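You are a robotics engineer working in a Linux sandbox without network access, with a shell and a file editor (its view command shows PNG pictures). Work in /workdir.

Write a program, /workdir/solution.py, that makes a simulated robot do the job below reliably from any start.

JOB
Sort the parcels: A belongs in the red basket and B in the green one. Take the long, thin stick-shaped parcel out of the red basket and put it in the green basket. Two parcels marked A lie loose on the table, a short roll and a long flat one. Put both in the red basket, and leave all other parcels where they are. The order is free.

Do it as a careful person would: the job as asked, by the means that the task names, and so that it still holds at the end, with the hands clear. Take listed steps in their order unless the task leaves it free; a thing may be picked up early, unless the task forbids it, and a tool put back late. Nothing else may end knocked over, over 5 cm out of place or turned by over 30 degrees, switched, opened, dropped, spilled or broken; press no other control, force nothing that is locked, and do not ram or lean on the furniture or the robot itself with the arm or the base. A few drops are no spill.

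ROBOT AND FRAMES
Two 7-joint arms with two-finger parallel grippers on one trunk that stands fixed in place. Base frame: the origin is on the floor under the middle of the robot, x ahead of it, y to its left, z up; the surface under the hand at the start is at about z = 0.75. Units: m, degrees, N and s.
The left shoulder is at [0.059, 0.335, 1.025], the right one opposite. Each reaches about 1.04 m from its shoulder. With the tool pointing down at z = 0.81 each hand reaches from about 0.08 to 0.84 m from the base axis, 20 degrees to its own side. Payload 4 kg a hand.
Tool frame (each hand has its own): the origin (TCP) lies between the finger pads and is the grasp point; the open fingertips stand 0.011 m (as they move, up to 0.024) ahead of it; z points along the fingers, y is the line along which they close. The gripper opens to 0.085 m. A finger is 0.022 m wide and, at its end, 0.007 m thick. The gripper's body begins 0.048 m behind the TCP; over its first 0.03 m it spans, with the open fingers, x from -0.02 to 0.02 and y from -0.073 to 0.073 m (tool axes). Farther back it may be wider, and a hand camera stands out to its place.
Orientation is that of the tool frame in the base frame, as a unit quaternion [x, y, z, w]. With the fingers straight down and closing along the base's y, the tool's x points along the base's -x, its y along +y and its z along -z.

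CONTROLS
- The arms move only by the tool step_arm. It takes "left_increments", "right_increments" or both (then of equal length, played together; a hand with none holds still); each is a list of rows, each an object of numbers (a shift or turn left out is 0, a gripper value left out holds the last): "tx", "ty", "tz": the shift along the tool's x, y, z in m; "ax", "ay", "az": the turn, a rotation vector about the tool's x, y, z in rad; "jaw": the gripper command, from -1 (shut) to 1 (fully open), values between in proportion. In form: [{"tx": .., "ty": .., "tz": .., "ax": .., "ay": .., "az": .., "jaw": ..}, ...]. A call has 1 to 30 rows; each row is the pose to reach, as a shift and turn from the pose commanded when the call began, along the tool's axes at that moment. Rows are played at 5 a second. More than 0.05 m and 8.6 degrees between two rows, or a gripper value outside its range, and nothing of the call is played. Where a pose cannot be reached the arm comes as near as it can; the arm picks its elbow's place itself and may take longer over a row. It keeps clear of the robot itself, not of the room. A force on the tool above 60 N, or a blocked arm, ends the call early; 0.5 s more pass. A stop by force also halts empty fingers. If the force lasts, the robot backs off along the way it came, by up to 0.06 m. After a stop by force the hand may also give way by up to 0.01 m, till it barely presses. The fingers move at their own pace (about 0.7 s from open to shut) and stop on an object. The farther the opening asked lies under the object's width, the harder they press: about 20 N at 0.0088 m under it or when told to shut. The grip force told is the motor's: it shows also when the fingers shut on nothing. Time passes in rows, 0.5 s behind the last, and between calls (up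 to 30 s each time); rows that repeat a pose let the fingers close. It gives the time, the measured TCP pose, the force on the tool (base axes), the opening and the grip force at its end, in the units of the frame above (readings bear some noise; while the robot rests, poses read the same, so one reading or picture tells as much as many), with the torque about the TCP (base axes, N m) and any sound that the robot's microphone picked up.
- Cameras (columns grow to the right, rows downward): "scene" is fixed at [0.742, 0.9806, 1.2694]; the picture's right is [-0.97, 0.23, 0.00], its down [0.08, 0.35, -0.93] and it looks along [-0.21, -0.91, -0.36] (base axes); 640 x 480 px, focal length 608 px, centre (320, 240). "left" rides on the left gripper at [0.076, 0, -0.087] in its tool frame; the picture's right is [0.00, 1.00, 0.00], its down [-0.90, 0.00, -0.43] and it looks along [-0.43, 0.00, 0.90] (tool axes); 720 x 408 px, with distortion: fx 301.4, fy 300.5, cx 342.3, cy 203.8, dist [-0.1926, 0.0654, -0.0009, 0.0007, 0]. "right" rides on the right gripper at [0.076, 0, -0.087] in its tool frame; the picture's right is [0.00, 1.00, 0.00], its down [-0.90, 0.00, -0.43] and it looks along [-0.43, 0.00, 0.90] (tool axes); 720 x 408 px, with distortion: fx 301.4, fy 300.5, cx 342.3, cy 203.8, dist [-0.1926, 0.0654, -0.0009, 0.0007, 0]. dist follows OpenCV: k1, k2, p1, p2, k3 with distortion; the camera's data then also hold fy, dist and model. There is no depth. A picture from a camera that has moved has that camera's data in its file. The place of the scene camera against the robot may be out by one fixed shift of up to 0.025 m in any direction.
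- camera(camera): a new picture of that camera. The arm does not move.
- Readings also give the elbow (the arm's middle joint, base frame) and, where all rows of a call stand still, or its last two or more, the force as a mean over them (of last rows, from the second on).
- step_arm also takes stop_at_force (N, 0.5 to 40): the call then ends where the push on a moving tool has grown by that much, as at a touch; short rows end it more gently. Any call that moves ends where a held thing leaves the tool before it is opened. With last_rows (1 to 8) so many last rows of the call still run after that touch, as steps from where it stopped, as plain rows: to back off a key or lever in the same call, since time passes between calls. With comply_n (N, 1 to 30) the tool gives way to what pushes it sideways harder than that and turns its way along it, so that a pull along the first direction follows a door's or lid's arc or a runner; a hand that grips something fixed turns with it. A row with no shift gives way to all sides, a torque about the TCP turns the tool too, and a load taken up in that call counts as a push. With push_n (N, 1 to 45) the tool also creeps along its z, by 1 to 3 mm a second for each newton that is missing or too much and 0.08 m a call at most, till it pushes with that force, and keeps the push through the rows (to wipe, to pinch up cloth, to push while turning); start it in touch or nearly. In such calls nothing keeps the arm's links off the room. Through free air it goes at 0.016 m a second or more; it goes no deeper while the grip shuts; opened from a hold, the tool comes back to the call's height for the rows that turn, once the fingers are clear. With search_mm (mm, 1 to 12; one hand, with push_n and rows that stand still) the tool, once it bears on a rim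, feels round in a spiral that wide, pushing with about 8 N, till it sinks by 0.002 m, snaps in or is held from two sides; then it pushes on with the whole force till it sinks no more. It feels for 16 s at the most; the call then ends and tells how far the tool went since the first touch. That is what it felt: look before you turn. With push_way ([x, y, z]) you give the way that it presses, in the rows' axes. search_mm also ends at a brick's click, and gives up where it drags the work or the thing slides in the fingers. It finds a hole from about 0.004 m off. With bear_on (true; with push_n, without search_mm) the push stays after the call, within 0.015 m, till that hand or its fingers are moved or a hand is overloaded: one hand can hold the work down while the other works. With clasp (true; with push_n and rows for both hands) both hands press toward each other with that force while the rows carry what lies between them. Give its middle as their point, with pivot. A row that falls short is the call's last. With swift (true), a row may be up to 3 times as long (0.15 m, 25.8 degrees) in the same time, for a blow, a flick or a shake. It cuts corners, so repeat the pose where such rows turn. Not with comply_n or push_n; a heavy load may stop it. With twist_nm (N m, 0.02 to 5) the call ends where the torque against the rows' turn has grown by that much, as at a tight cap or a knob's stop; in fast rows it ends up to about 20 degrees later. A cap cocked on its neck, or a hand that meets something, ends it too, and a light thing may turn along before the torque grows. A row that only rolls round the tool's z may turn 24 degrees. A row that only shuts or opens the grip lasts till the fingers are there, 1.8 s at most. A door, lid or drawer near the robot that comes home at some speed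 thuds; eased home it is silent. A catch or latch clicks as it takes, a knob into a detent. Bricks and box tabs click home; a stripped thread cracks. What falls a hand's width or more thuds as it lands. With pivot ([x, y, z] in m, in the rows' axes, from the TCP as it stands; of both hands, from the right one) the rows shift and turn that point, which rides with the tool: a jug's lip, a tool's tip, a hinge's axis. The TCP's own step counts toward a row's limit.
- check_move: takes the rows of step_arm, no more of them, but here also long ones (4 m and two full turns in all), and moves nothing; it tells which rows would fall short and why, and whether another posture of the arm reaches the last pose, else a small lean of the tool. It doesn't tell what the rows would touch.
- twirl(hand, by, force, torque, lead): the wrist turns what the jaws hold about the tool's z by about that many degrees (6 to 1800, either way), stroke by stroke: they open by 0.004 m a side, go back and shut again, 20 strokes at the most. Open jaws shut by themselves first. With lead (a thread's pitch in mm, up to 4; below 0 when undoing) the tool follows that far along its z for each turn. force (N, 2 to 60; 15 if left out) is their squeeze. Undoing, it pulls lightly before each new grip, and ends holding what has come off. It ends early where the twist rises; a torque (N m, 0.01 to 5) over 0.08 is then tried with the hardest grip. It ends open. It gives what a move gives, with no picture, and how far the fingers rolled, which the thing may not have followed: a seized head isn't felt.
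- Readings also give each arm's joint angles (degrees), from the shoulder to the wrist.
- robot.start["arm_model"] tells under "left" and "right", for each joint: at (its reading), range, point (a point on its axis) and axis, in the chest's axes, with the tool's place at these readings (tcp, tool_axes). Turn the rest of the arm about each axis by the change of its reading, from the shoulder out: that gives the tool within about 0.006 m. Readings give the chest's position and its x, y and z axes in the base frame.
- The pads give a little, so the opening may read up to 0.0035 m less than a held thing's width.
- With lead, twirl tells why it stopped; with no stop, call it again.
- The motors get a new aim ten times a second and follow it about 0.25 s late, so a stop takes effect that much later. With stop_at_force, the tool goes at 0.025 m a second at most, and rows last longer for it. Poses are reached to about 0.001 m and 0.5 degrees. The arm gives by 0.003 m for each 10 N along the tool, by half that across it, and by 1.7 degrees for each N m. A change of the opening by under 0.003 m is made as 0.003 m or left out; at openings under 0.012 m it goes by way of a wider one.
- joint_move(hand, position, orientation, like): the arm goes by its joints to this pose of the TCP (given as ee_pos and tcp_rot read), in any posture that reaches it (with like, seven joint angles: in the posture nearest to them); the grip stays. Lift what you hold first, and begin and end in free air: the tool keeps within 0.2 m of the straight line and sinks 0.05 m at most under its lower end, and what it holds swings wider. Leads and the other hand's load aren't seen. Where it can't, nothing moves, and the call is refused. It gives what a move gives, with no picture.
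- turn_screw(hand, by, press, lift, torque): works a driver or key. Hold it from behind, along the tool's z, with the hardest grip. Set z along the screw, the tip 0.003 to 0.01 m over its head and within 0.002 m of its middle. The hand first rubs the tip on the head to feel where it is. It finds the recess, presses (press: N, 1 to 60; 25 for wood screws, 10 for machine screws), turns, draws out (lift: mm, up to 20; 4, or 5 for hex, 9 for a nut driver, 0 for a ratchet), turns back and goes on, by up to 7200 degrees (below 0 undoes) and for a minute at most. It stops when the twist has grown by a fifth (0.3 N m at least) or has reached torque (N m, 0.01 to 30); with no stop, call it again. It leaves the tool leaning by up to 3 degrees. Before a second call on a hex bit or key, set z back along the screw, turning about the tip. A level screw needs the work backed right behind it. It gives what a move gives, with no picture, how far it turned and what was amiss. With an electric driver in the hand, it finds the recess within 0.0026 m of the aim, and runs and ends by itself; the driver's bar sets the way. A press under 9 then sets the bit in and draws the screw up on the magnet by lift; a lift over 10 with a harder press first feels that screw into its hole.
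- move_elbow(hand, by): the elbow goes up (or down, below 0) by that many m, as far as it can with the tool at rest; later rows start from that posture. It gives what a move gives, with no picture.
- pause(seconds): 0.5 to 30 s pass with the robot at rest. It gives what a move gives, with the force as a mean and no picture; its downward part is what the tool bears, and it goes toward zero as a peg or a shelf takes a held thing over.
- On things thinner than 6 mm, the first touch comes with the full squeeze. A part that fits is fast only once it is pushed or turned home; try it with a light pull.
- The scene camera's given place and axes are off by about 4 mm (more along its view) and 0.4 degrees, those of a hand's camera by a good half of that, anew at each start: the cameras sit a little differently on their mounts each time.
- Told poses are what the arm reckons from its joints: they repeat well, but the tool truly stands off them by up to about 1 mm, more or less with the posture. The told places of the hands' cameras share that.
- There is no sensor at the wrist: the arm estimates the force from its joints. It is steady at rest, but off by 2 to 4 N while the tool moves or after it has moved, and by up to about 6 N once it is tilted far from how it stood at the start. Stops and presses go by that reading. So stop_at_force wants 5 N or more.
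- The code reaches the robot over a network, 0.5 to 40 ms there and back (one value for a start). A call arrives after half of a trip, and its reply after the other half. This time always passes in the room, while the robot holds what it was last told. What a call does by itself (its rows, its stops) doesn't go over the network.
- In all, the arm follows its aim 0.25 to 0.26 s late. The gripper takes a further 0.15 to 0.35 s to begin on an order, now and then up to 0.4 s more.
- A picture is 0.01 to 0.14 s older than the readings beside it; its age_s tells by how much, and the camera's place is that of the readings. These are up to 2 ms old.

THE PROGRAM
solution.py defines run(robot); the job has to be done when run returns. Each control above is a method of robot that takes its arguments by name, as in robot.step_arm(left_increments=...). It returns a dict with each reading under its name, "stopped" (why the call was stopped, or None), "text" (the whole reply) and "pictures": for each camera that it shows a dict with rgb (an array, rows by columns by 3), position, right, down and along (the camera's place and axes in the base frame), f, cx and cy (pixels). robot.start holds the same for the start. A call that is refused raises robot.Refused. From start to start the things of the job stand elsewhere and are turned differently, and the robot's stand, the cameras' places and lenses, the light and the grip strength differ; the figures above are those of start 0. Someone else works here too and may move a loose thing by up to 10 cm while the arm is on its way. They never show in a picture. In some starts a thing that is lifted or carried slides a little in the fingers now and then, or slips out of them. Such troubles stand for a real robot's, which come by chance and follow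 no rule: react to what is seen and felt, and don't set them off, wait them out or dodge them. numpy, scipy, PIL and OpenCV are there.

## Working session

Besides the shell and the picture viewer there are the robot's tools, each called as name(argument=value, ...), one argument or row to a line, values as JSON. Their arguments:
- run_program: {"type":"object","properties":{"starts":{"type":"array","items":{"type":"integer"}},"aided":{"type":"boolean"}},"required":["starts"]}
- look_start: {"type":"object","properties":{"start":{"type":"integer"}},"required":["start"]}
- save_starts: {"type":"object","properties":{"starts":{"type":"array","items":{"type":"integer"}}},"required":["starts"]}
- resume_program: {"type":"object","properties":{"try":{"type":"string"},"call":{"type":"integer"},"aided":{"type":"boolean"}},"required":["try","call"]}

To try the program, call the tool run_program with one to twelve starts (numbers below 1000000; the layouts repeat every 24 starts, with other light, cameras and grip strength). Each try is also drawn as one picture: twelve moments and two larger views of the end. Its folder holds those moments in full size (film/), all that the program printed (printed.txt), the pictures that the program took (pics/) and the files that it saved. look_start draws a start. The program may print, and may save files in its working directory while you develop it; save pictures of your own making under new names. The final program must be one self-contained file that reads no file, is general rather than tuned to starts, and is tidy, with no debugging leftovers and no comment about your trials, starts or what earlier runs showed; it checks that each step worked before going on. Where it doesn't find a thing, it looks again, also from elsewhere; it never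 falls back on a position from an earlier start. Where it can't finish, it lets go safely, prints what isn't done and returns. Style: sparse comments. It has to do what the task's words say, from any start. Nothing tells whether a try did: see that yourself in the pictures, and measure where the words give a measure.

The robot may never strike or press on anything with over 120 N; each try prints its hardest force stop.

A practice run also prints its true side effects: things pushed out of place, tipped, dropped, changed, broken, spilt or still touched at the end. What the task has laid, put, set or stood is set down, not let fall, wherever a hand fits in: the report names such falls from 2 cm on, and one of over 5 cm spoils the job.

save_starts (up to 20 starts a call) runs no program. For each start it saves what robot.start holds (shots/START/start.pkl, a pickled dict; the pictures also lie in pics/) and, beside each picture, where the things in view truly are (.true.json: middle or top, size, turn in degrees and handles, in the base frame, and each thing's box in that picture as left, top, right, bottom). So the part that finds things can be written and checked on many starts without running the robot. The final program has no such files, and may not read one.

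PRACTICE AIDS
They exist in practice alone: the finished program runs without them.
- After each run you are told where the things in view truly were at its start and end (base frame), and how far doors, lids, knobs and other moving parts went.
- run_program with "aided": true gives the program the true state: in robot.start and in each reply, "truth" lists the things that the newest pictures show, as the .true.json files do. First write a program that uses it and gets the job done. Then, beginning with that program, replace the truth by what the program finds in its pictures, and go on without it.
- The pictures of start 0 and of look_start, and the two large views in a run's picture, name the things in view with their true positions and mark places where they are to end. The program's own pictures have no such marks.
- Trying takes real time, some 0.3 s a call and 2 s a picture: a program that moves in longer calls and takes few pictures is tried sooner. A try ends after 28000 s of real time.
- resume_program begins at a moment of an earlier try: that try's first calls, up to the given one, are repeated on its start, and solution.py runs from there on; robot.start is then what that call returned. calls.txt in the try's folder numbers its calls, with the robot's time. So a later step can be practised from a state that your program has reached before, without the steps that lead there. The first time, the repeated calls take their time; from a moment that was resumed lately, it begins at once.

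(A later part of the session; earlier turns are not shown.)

run_program(
  starts=[1,3,4,5,7,8,11,13,16,22],
  aided=true,
)

```text
start 1: the program crashed; ended at 541 s after 336 calls; force stops 0; side effects: parcel roll on the floor; parcel flat is still touched; picture: runs/011_start1/film.png
truly, at the start (base frame, m): thin stick parcel middle [0.794, 0.134, 0.766], turned -20.0 degrees; green basket top [0.802, -0.244, 0.754], turned -72.0 degrees; long flat parcel middle [0.484, 0.158, 0.76], turned -169.0 degrees; red basket top [0.813, 0.195, 0.754], turned -91.0 degrees; short roll parcel middle [0.487, -0.098, 0.761], turned -47.0 degrees
truly, at the end (base frame, m): thin stick parcel middle [0.807, -0.285, 0.766], turned -10.0 degrees; green basket top [0.802, -0.244, 0.754], turned -72.0 degrees; long flat parcel middle [0.485, 0.158, 0.76], turned -169.0 degrees; red basket top [0.813, 0.195, 0.754], turned -91.0 degrees; short roll parcel middle [-0.063, -0.486, 0.015], turned -34.0 degrees; left drawer of the table middle [0.598, 0.31, 0.655], slid to 0.0 (shut 0.0, open 0.31); small flat parcel middle [0.731, 0.268, 0.761], turned -108.0 degrees; square parcel middle [0.749, 0.075, 0.77], turned -96.0 degrees; red basket middle [0.813, 0.195, 0.81], turned -91.0 degrees; tiny parcel middle [0.833, 0.068, 0.761], turned -4.0 degrees; parcel 4253 8915 middle [0.719, -0.171, 0.771], turned -75.0 degrees; big parcel middle [0.875, 0.25, 0.786], turned -91.0 degrees; parcel 2041 4531 middle [0.828, -0.136, 0.775], turned -68.0 degrees
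truly, parts that move: right drawer of the table slides from 0 (shut) to 310 (open) mm: 0 at the start, 0 to 0 on the way, 0 at the end; left drawer of the table slides from 0 (shut) to 310 (open) mm: 0 at the start, 0 to 0 on the way, 0 at the end
Traceback (most recent call last):
  File "solution.py", line 1302, in run
    _run(_R(robot)); _w('END elbow',_S['ey'],'cpu',round(_time.process_time()),'MB',__import__('resource').getrusage(0).ru_maxrss//1000)
    ~~~~^^^^^^^^^^^
  File "solution.py", line 1240, in run
    troubles = {name: sorter.deliver(name) for name in ("stick", "roll", "flat")}
                      ~~~~~~~~~~~~~~^^^^^^
  File "solution.py", line 1269, in g
    try: r=f(*a,**k)
           ~^^^^^^^^
  File "solution.py", line 1210, in deliver
    self.advance_flat()
    ~~~~~~~~~~~~~~~~~^^
  File "solution.py", line 1192, in advance_flat
    self.slide("flat", *plan)
    ~~~~~~~~~~^^^^^^^^^^^^^^^
  File "solution.py", line 1269, in g
    try: r=f(*a,**k)
           ~^^^^^^^^
  File "solution.py", line 1074, in slide
    press = {"push_n": SLIDE_FORCE[name], "push_way": (-goal[2, :3]).tolist()}
                       ~~~~~~~~~~~^^^^^^
TypeError: 'int' object is not subscriptable

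start 3: the program crashed; ended at 332 s after 213 calls; force stops 0; side effects: parcel flat is still touched; parcel stick was dropped, not set down; parcel roll was dropped, not set down; thin stick parcel was let fall 13 cm into its place; short roll parcel was let fall 15 cm into its place; picture: runs/011_start3/film.png
truly, at the start (base frame, m): thin stick parcel middle [0.744, 0.184, 0.766], turned -20.0 degrees; green basket top [0.808, -0.243, 0.754], turned -39.0 degrees; long flat parcel middle [0.425, 0.421, 0.76], turned 45.0 degrees; red basket top [0.763, 0.245, 0.754], turned -91.0 degrees; short roll parcel middle [0.38, -0.057, 0.761], turned 128.0 degrees; small flat parcel middle [0.68, 0.313, 0.761], turned -109.0 degrees
truly, at the end (base frame, m): thin stick parcel middle [0.703, -0.132, 0.769], turned -128.0 degrees; long flat parcel middle [0.425, 0.421, 0.76], turned 45.0 degrees; red basket top [0.762, 0.245, 0.754], turned -91.0 degrees; short roll parcel middle [0.688, 0.227, 0.765], turned 148.0 degrees; small flat parcel middle [0.68, 0.314, 0.761], turned -109.0 degrees; red basket middle [0.762, 0.245, 0.81], turned -91.0 degrees; square parcel middle [0.7, 0.124, 0.77], turned -98.0 degrees; big parcel middle [0.825, 0.298, 0.786], turned -91.0 degrees
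Traceback (most recent call last):
  File "solution.py", line 1302, in run
    _run(_R(robot)); _w('END elbow',_S['ey'],'cpu',round(_time.process_time()),'MB',__import__('resource').getrusage(0).ru_maxrss//1000)
    ~~~~^^^^^^^^^^^
  File "solution.py", line 1240, in run
    troubles = {name: sorter.deliver(name) for name in ("stick", "roll", "flat")}
                      ~~~~~~~~~~~~~~^^^^^^
  File "solution.py", line 1269, in g
    try: r=f(*a,**k)
           ~^^^^^^^^
  File "solution.py", line 1210, in deliver
    self.advance_flat()
    ~~~~~~~~~~~~~~~~~^^
  File "solution.py", line 1192, in advance_flat
    self.slide("flat", *plan)
    ~~~~~~~~~~^^^^^^^^^^^^^^^
  File "solution.py", line 1269, in g
    try: r=f(*a,**k)
           ~^^^^^^^^
  File "solution.py", line 1074, in slide
    press = {"push_n": SLIDE_FORCE[name], "push_way": (-goal[2, :3]).tolist()}
                       ~~~~~~~~~~~^^^^^^
TypeError: 'int' object is not subscriptable

start 4: the program crashed; ended at 438 s after 297 calls; force stops 0; side effects: parcel flat is still touched; parcel roll was dropped, not set down; short roll parcel was let fall 12 cm into its place; picture: runs/011_start4/film.png
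truly, at the start (base frame, m): thin stick parcel middle [0.744, 0.084, 0.766], turned -20.0 degrees; green basket top [0.689, -0.413, 0.754], turned 161.0 degrees; long flat parcel middle [0.488, 0.068, 0.76], turned -80.0 degrees; red basket top [0.763, 0.145, 0.754], turned -91.0 degrees; short roll parcel middle [0.427, -0.142, 0.761], turned -143.0 degrees
truly, at the end (base frame, m): thin stick parcel middle [0.645, -0.379, 0.766], turned 29.0 degrees; long flat parcel middle [0.489, 0.07, 0.76], turned -79.0 degrees; red basket top [0.763, 0.145, 0.754], turned -91.0 degrees; short roll parcel middle [0.462, 0.012, 0.781], turned -23.0 degrees; square parcel middle [0.698, 0.026, 0.77], turned -96.0 degrees; small flat parcel middle [0.68, 0.213, 0.761], turned -109.0 degrees; red basket middle [0.763, 0.145, 0.81], turned -91.0 degrees; tiny parcel middle [0.784, 0.018, 0.761], turned -3.0 degrees; big parcel middle [0.825, 0.202, 0.786], turned -91.0 degrees
Traceback (most recent call last):
  File "solution.py", line 1302, in run
    _run(_R(robot)); _w('END elbow',_S['ey'],'cpu',round(_time.process_time()),'MB',__import__('resource').getrusage(0).ru_maxrss//1000)
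    ~~~~^^^^^^^^^^^
  File "solution.py", line 1240, in run
    troubles = {name: sorter.deliver(name) for name in ("stick", "roll", "flat")}
                      ~~~~~~~~~~~~~~^^^^^^
  File "solution.py", line 1269, in g
    try: r=f(*a,**k)
           ~^^^^^^^^
  File "solution.py", line 1210, in deliver
    self.advance_flat()
    ~~~~~~~~~~~~~~~~~^^
  File "solution.py", line 1192, in advance_flat
    self.slide("flat", *plan)
    ~~~~~~~~~~^^^^^^^^^^^^^^^
  File "solution.py", line 1269, in g
    try: r=f(*a,**k)
           ~^^^^^^^^
  File "solution.py", line 1074, in slide
    press = {"push_n": SLIDE_FORCE[name], "push_way": (-goal[2, :3]).tolist()}
                       ~~~~~~~~~~~^^^^^^
TypeError: 'int' object is not subscriptable

start 5: the program crashed; ended at 646 s after 400 calls; force stops 0; side effects: parcel flat is still touched; picture: runs/011_start5/film.png
truly, at the start (base frame, m): thin stick parcel middle [0.744, 0.134, 0.766], turned -20.0 degrees; green basket top [0.751, -0.323, 0.754], turned -161.0 degrees; long flat parcel middle [0.473, 0.507, 0.76], turned 60.0 degrees; red basket top [0.763, 0.195, 0.754], turned -91.0 degrees; short roll parcel middle [0.678, -0.059, 0.761], turned 52.0 degrees; small flat parcel middle [0.68, 0.263, 0.761], turned -109.0 degrees; left drawer of the table middle [0.548, 0.31, 0.655], slid to 0.0 (shut 0.0, open 0.31); red basket middle [0.763, 0.195, 0.81], turned -91.0 degrees
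truly, at the end (base frame, m): thin stick parcel middle [0.734, 0.225, 0.766], turned -100.0 degrees; long flat parcel middle [0.473, 0.507, 0.76], turned 60.0 degrees; left drawer of the table middle [0.548, 0.31, 0.655], slid to 0.0 (shut 0.0, open 0.31); small flat parcel middle [0.69, 0.289, 0.761], turned -113.0 degrees; red basket middle [0.77, 0.213, 0.81], turned -96.0 degrees; big parcel middle [0.837, 0.262, 0.786], turned -95.0 degrees
truly, parts that move: left drawer of the table slides from 0 (shut) to 310 (open) mm: 0 at the start, 0 to 0 on the way, 0 at the end; right drawer of the table slides from 0 (shut) to 310 (open) mm: 0 at the start, 0 to 0 on the way, 0 at the end
Traceback (most recent call last):
  File "solution.py", line 1302, in run
    _run(_R(robot)); _w('END elbow',_S['ey'],'cpu',round(_time.process_time()),'MB',__import__('resource').getrusage(0).ru_maxrss//1000)
    ~~~~^^^^^^^^^^^
  File "solution.py", line 1240, in run
    troubles = {name: sorter.deliver(name) for name in ("stick", "roll", "flat")}
                      ~~~~~~~~~~~~~~^^^^^^
  File "solution.py", line 1269, in g
    try: r=f(*a,**k)
           ~^^^^^^^^
  File "solution.py", line 1210, in deliver
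    self.advance_flat()
    ~~~~~~~~~~~~~~~~~^^
  File "solution.py", line 1192, in advance_flat
    self.slide("flat", *plan)
    ~~~~~~~~~~^^^^^^^^^^^^^^^
  File "solution.py", line 1269, in g
    try: r=f(*a,**k)
           ~^^^^^^^^
  File "solution.py", line 1074, in slide
    press = {"push_n": SLIDE_FORCE[name], "push_way": (-goal[2, :3]).tolist()}
                       ~~~~~~~~~~~^^^^^^
TypeError: 'int' object is not subscriptable

start 7: the program crashed; ended at 389 s after 245 calls; force stops 0; side effects: parcel roll is still touched; parcel roll was dropped, not set down; short roll parcel was let fall 14 cm into its place; picture: runs/011_start7/film.png
truly, at the start (base frame, m): thin stick parcel middle [0.744, 0.134, 0.766], turned -20.0 degrees; green basket top [0.549, -0.285, 0.754], turned 5.0 degrees; long flat parcel middle [0.463, 0.312, 0.76], turned -36.0 degrees; red basket top [0.763, 0.195, 0.754], turned -91.0 degrees; short roll parcel middle [0.45, -0.012, 0.761], turned -126.0 degrees; parcel 2041 4531 middle [0.449, -0.235, 0.775], turned 9.0 degrees; green basket middle [0.549, -0.285, 0.81], turned 5.0 degrees; parcel 4253 8915 middle [0.459, -0.35, 0.771], turned 2.0 degrees
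truly, at the end (base frame, m): thin stick parcel middle [0.559, -0.278, 0.766], turned -90.0 degrees; green basket top [0.549, -0.285, 0.754], turned 5.0 degrees; long flat parcel middle [0.463, 0.312, 0.76], turned -36.0 degrees; red basket top [0.763, 0.195, 0.754], turned -91.0 degrees; short roll parcel middle [0.585, 0.209, 0.761], turned -106.0 degrees; small flat parcel middle [0.68, 0.263, 0.761], turned -109.0 degrees; left drawer of the table middle [0.548, 0.31, 0.655], slid to 0.0 (shut 0.0, open 0.31); square parcel middle [0.698, 0.076, 0.77], turned -96.0 degrees; red basket middle [0.763, 0.195, 0.81], turned -91.0 degrees; big parcel middle [0.825, 0.25, 0.786], turned -91.0 degrees; tiny parcel middle [0.784, 0.069, 0.761], turned -1.0 degrees; parcel 4253 8915 middle [0.459, -0.35, 0.771], turned 2.0 degrees; green basket middle [0.549, -0.285, 0.81], turned 5.0 degrees; parcel 2041 4531 middle [0.449, -0.235, 0.775], turned 9.0 degrees
truly, parts that move: right drawer of the table slides from 0 (shut) to 310 (open) mm: 0 at the start, 0 to 0 on the way, 0 at the end; left drawer of the table slides from 0 (shut) to 310 (open) mm: 0 at the start, 0 to 0 on the way, 0 at the end
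Traceback (most recent call last):
  File "solution.py", line 1302, in run
    _run(_R(robot)); _w('END elbow',_S['ey'],'cpu',round(_time.process_time()),'MB',__import__('resource').getrusage(0).ru_maxrss//1000)
    ~~~~^^^^^^^^^^^
  File "solution.py", line 1240, in run
    troubles = {name: sorter.deliver(name) for name in ("stick", "roll", "flat")}
                      ~~~~~~~~~~~~~~^^^^^^
  File "solution.py", line 1269, in g
    try: r=f(*a,**k)
           ~^^^^^^^^
  File "solution.py", line 1212, in deliver
    self.advance_bar(name)
    ~~~~~~~~~~~~~~~~^^^^^^
  File "solution.py", line 1114, in advance_bar
    self.free_up(name, obstacles)
    ~~~~~~~~~~~~^^^^^^^^^^^^^^^^^
  File "solution.py", line 1269, in g
    try: r=f(*a,**k)
           ~^^^^^^^^
  File "solution.py", line 1099, in free_up
    self.slide(name, *best)
    ~~~~~~~~~~^^^^^^^^^^^^^
  File "solution.py", line 1269, in g
    try: r=f(*a,**k)
           ~^^^^^^^^
  File "solution.py", line 1074, in slide
    press = {"push_n": SLIDE_FORCE[name], "push_way": (-goal[2, :3]).tolist()}
                       ~~~~~~~~~~~^^^^^^
TypeError: 'int' object is not subscriptable

start 8: the program crashed; ended at 471 s after 319 calls; force stops 0; side effects: parcel roll is still touched; picture: runs/011_start8/film.png
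truly, at the start (base frame, m): thin stick parcel middle [0.744, 0.084, 0.766], turned -20.0 degrees; long flat parcel middle [0.55, 0.315, 0.76], turned -87.0 degrees; red basket top [0.763, 0.146, 0.754], turned -91.0 degrees; short roll parcel middle [0.583, 0.032, 0.761], turned -81.0 degrees
truly, at the end (base frame, m): thin stick parcel middle [0.798, 0.012, 0.783], turned -7.0 degrees; long flat parcel middle [0.55, 0.315, 0.76], turned -87.0 degrees; red basket top [0.763, 0.145, 0.754], turned -91.0 degrees; short roll parcel middle [0.585, 0.031, 0.761], turned -81.0 degrees; square parcel middle [0.699, 0.026, 0.77], turned -96.0 degrees; tiny parcel middle [0.785, 0.019, 0.761], turned -2.0 degrees; small flat parcel middle [0.68, 0.213, 0.761], turned -109.0 degrees; red basket middle [0.763, 0.145, 0.81], turned -91.0 degrees; left drawer of the table middle [0.548, 0.26, 0.655], slid to 0.0 (shut 0.0, open 0.31); big parcel middle [0.826, 0.2, 0.786], turned -91.0 degrees; right drawer of the table middle [0.548, -0.34, 0.655], slid to 0.0 (shut 0.0, open 0.31)
truly, parts that move: right drawer of the table slides from 0 (shut) to 310 (open) mm: 0 at the start, 0 to 0 on the way, 0 at the end; left drawer of the table slides from 0 (shut) to 310 (open) mm: 0 at the start, 0 to 0 on the way, 0 at the end
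Traceback (most recent call last):
  File "solution.py", line 1302, in run
    _run(_R(robot)); _w('END elbow',_S['ey'],'cpu',round(_time.process_time()),'MB',__import__('resource').getrusage(0).ru_maxrss//1000)
    ~~~~^^^^^^^^^^^
  File "solution.py", line 1240, in run
    troubles = {name: sorter.deliver(name) for name in ("stick", "roll", "flat")}
                      ~~~~~~~~~~~~~~^^^^^^
  File "solution.py", line 1269, in g
    try: r=f(*a,**k)
           ~^^^^^^^^
  File "solution.py", line 1212, in deliver
    self.advance_bar(name)
    ~~~~~~~~~~~~~~~~^^^^^^
  File "solution.py", line 1114, in advance_bar
    self.free_up(name, obstacles)
    ~~~~~~~~~~~~^^^^^^^^^^^^^^^^^
  File "solution.py", line 1269, in g
    try: r=f(*a,**k)
           ~^^^^^^^^
  File "solution.py", line 1099, in free_up
    self.slide(name, *best)
    ~~~~~~~~~~^^^^^^^^^^^^^
  File "solution.py", line 1269, in g
    try: r=f(*a,**k)
           ~^^^^^^^^
  File "solution.py", line 1074, in slide
    press = {"push_n": SLIDE_FORCE[name], "push_way": (-goal[2, :3]).tolist()}
                       ~~~~~~~~~~~^^^^^^
TypeError: 'int' object is not subscriptable

start 11: the program crashed; ended at 439 s after 292 calls; force stops 0; side effects: parcel roll was dropped, not set down; short roll parcel was let fall 13 cm into its place; picture: runs/011_start11/film.png
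truly, at the start (base frame, m): thin stick parcel middle [0.694, 0.184, 0.766], turned -20.0 degrees; green basket top [0.703, -0.402, 0.754], turned 76.0 degrees; long flat parcel middle [0.406, 0.199, 0.76], turned 150.0 degrees; red basket top [0.713, 0.245, 0.754], turned -91.0 degrees; short roll parcel middle [0.323, -0.164, 0.761], turned 60.0 degrees; square parcel middle [0.648, 0.126, 0.77], turned -96.0 degrees; small flat parcel middle [0.63, 0.313, 0.761], turned -109.0 degrees; red basket middle [0.713, 0.245, 0.81], turned -91.0 degrees
truly, at the end (base frame, m): thin stick parcel middle [0.699, -0.289, 0.766], turned -36.0 degrees; green basket top [0.703, -0.402, 0.754], turned 76.0 degrees; long flat parcel middle [0.406, 0.199, 0.76], turned 150.0 degrees; red basket top [0.713, 0.245, 0.754], turned -91.0 degrees; short roll parcel middle [0.594, 0.165, 0.769], turned -91.0 degrees; square parcel middle [0.648, 0.126, 0.77], turned -96.0 degrees; small flat parcel middle [0.63, 0.313, 0.761], turned -109.0 degrees; red basket middle [0.713, 0.245, 0.81], turned -91.0 degrees; tiny parcel middle [0.734, 0.119, 0.761], turned -2.0 degrees; parcel 2041 4531 middle [0.624, -0.481, 0.775], turned 81.0 degrees; big parcel middle [0.774, 0.297, 0.786], turned -92.0 degrees; green basket middle [0.703, -0.402, 0.81], turned 76.0 degrees; parcel 4253 8915 middle [0.736, -0.508, 0.771], turned 74.0 degrees
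Traceback (most recent call last):
  File "solution.py", line 1302, in run
    _run(_R(robot)); _w('END elbow',_S['ey'],'cpu',round(_time.process_time()),'MB',__import__('resource').getrusage(0).ru_maxrss//1000)
    ~~~~^^^^^^^^^^^
  File "solution.py", line 1240, in run
    troubles = {name: sorter.deliver(name) for name in ("stick", "roll", "flat")}
                      ~~~~~~~~~~~~~~^^^^^^
  File "solution.py", line 1269, in g
    try: r=f(*a,**k)
           ~^^^^^^^^
  File "solution.py", line 1210, in deliver
    self.advance_flat()
    ~~~~~~~~~~~~~~~~~^^
  File "solution.py", line 1192, in advance_flat
    self.slide("flat", *plan)
    ~~~~~~~~~~^^^^^^^^^^^^^^^
  File "solution.py", line 1269, in g
    try: r=f(*a,**k)
           ~^^^^^^^^
  File "solution.py", line 1074, in slide
    press = {"push_n": SLIDE_FORCE[name], "push_way": (-goal[2, :3]).tolist()}
                       ~~~~~~~~~~~^^^^^^
TypeError: 'int' object is not subscriptable

start 13: the program crashed; ended at 458 s after 294 calls; force stops 0; side effects: parcel flat is still touched; parcel roll was dropped, not set down; short roll parcel was let fall 10 cm into its place; picture: runs/011_start13/film.png
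truly, at the start (base frame, m): thin stick parcel middle [0.744, 0.184, 0.766], turned -20.0 degrees; green basket top [0.771, -0.43, 0.754], turned -86.0 degrees; long flat parcel middle [0.503, 0.32, 0.76], turned -75.0 degrees; red basket top [0.763, 0.246, 0.754], turned -91.0 degrees; short roll parcel middle [0.423, -0.15, 0.761], turned 33.0 degrees; right drawer of the table middle [0.548, -0.24, 0.655], slid to 0.0 (shut 0.0, open 0.31); parcel 4253 8915 middle [0.707, -0.339, 0.771], turned -89.0 degrees
truly, at the end (base frame, m): thin stick parcel middle [0.763, -0.446, 0.766], turned -160.0 degrees; green basket top [0.771, -0.43, 0.754], turned -86.0 degrees; long flat parcel middle [0.503, 0.32, 0.76], turned -75.0 degrees; red basket top [0.762, 0.245, 0.754], turned -91.0 degrees; short roll parcel middle [0.673, 0.117, 0.797], turned -43.0 degrees; left drawer of the table middle [0.548, 0.36, 0.655], slid to 0.0 (shut 0.0, open 0.31); small flat parcel middle [0.68, 0.313, 0.761], turned -109.0 degrees; red basket middle [0.762, 0.245, 0.81], turned -91.0 degrees; square parcel middle [0.699, 0.127, 0.77], turned -96.0 degrees; big parcel middle [0.826, 0.3, 0.786], turned -91.0 degrees; tiny parcel middle [0.784, 0.12, 0.761], turned -2.0 degrees; parcel 4253 8915 middle [0.707, -0.339, 0.771], turned -89.0 degrees
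truly, parts that move: right drawer of the table slides from 0 (shut) to 310 (open) mm: 0 at the start, 0 to 0 on the way, 0 at the end; left drawer of the table slides from 0 (shut) to 310 (open) mm: 0 at the start, 0 to 0 on the way, 0 at the end
Traceback (most recent call last):
  File "solution.py", line 1302, in run
    _run(_R(robot)); _w('END elbow',_S['ey'],'cpu',round(_time.process_time()),'MB',__import__('resource').getrusage(0).ru_maxrss//1000)
    ~~~~^^^^^^^^^^^
  File "solution.py", line 1240, in run
    troubles = {name: sorter.deliver(name) for name in ("stick", "roll", "flat")}
                      ~~~~~~~~~~~~~~^^^^^^
  File "solution.py", line 1269, in g
    try: r=f(*a,**k)
           ~^^^^^^^^
  File "solution.py", line 1210, in deliver
    self.advance_flat()
    ~~~~~~~~~~~~~~~~~^^
  File "solution.py", line 1192, in advance_flat
    self.slide("flat", *plan)
    ~~~~~~~~~~^^^^^^^^^^^^^^^
  File "solution.py", line 1269, in g
    try: r=f(*a,**k)
           ~^^^^^^^^
  File "solution.py", line 1074, in slide
    press = {"push_n": SLIDE_FORCE[name], "push_way": (-goal[2, :3]).tolist()}
                       ~~~~~~~~~~~^^^^^^
TypeError: 'int' object is not subscriptable

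start 16: the program crashed; ended at 455 s after 293 calls; force stops 0; side effects: parcel stick was dropped, not set down; thin stick parcel was let fall 13 cm into its place; picture: runs/011_start16/film.png
truly, at the start (base frame, m): thin stick parcel middle [0.694, 0.134, 0.766], turned -20.0 degrees; green basket top [0.851, -0.258, 0.754], turned -78.0 degrees; long flat parcel middle [0.41, 0.322, 0.76], turned -71.0 degrees; red basket top [0.713, 0.195, 0.754], turned -91.0 degrees; short roll parcel middle [0.543, -0.009, 0.761], turned -143.0 degrees
truly, at the end (base frame, m): thin stick parcel middle [0.796, -0.013, 0.762], turned -3.0 degrees; long flat parcel middle [0.41, 0.322, 0.76], turned -71.0 degrees; red basket top [0.713, 0.195, 0.754], turned -91.0 degrees; short roll parcel middle [0.671, 0.167, 0.765], turned -30.0 degrees; small flat parcel middle [0.63, 0.263, 0.761], turned -109.0 degrees; red basket middle [0.713, 0.195, 0.81], turned -91.0 degrees; square parcel middle [0.648, 0.076, 0.77], turned -96.0 degrees; big parcel middle [0.774, 0.247, 0.786], turned -92.0 degrees; tiny parcel middle [0.734, 0.069, 0.761], turned -2.0 degrees
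Traceback (most recent call last):
  File "solution.py", line 1302, in run
    _run(_R(robot)); _w('END elbow',_S['ey'],'cpu',round(_time.process_time()),'MB',__import__('resource').getrusage(0).ru_maxrss//1000)
    ~~~~^^^^^^^^^^^
  File "solution.py", line 1240, in run
    troubles = {name: sorter.deliver(name) for name in ("stick", "roll", "flat")}
                      ~~~~~~~~~~~~~~^^^^^^
  File "solution.py", line 1269, in g
    try: r=f(*a,**k)
           ~^^^^^^^^
  File "solution.py", line 1210, in deliver
    self.advance_flat()
    ~~~~~~~~~~~~~~~~~^^
  File "solution.py", line 1192, in advance_flat
    self.slide("flat", *plan)
    ~~~~~~~~~~^^^^^^^^^^^^^^^
  File "solution.py", line 1269, in g
    try: r=f(*a,**k)
           ~^^^^^^^^
  File "solution.py", line 1074, in slide
    press = {"push_n": SLIDE_FORCE[name], "push_way": (-goal[2, :3]).tolist()}
                       ~~~~~~~~~~~^^^^^^
TypeError: 'int' object is not subscriptable

start 22: the program crashed; ended at 430 s after 255 calls; force stops 0; side effects: parcel roll was dropped, not set down; short roll parcel was let fall 15 cm into its place; picture: runs/011_start22/film.png
truly, at the start (base frame, m): thin stick parcel middle [0.744, 0.134, 0.766], turned -20.0 degrees; green basket top [0.752, -0.225, 0.754], turned 0.0 degrees; long flat parcel middle [0.49, 0.566, 0.76], turned -80.0 degrees; red basket top [0.763, 0.195, 0.754], turned -91.0 degrees; short roll parcel middle [0.49, -0.176, 0.761], turned 65.0 degrees; parcel 2041 4531 middle [0.657, -0.167, 0.775], turned 4.0 degrees; small flat parcel middle [0.68, 0.263, 0.761], turned -109.0 degrees; parcel 4253 8915 middle [0.657, -0.282, 0.771], turned -3.0 degrees
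truly, at the end (base frame, m): thin stick parcel middle [0.805, -0.185, 0.766], turned -150.0 degrees; green basket top [0.752, -0.225, 0.754], turned 0.0 degrees; long flat parcel middle [0.491, 0.566, 0.76], turned -80.0 degrees; red basket top [0.763, 0.195, 0.754], turned -91.0 degrees; short roll parcel middle [0.675, 0.148, 0.765], turned 53.0 degrees; small flat parcel middle [0.68, 0.263, 0.761], turned -109.0 degrees; parcel 4253 8915 middle [0.657, -0.282, 0.771], turned -3.0 degrees
Traceback (most recent call last):
  File "solution.py", line 1302, in run
    _run(_R(robot)); _w('END elbow',_S['ey'],'cpu',round(_time.process_time()),'MB',__import__('resource').getrusage(0).ru_maxrss//1000)
    ~~~~^^^^^^^^^^^
  File "solution.py", line 1240, in run
    troubles = {name: sorter.deliver(name) for name in ("stick", "roll", "flat")}
                      ~~~~~~~~~~~~~~^^^^^^
  File "solution.py", line 1269, in g
    try: r=f(*a,**k)
           ~^^^^^^^^
  File "solution.py", line 1210, in deliver
    self.advance_flat()
    ~~~~~~~~~~~~~~~~~^^
  File "solution.py", line 1192, in advance_flat
    self.slide("flat", *plan)
    ~~~~~~~~~~^^^^^^^^^^^^^^^
  File "solution.py", line 1269, in g
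    try: r=f(*a,**k)
           ~^^^^^^^^
  File "solution.py", line 1074, in slide
    press = {"push_n": SLIDE_FORCE[name], "push_way": (-goal[2, :3]).tolist()}
                       ~~~~~~~~~~~^^^^^^
TypeError: 'int' object is not subscriptable
```

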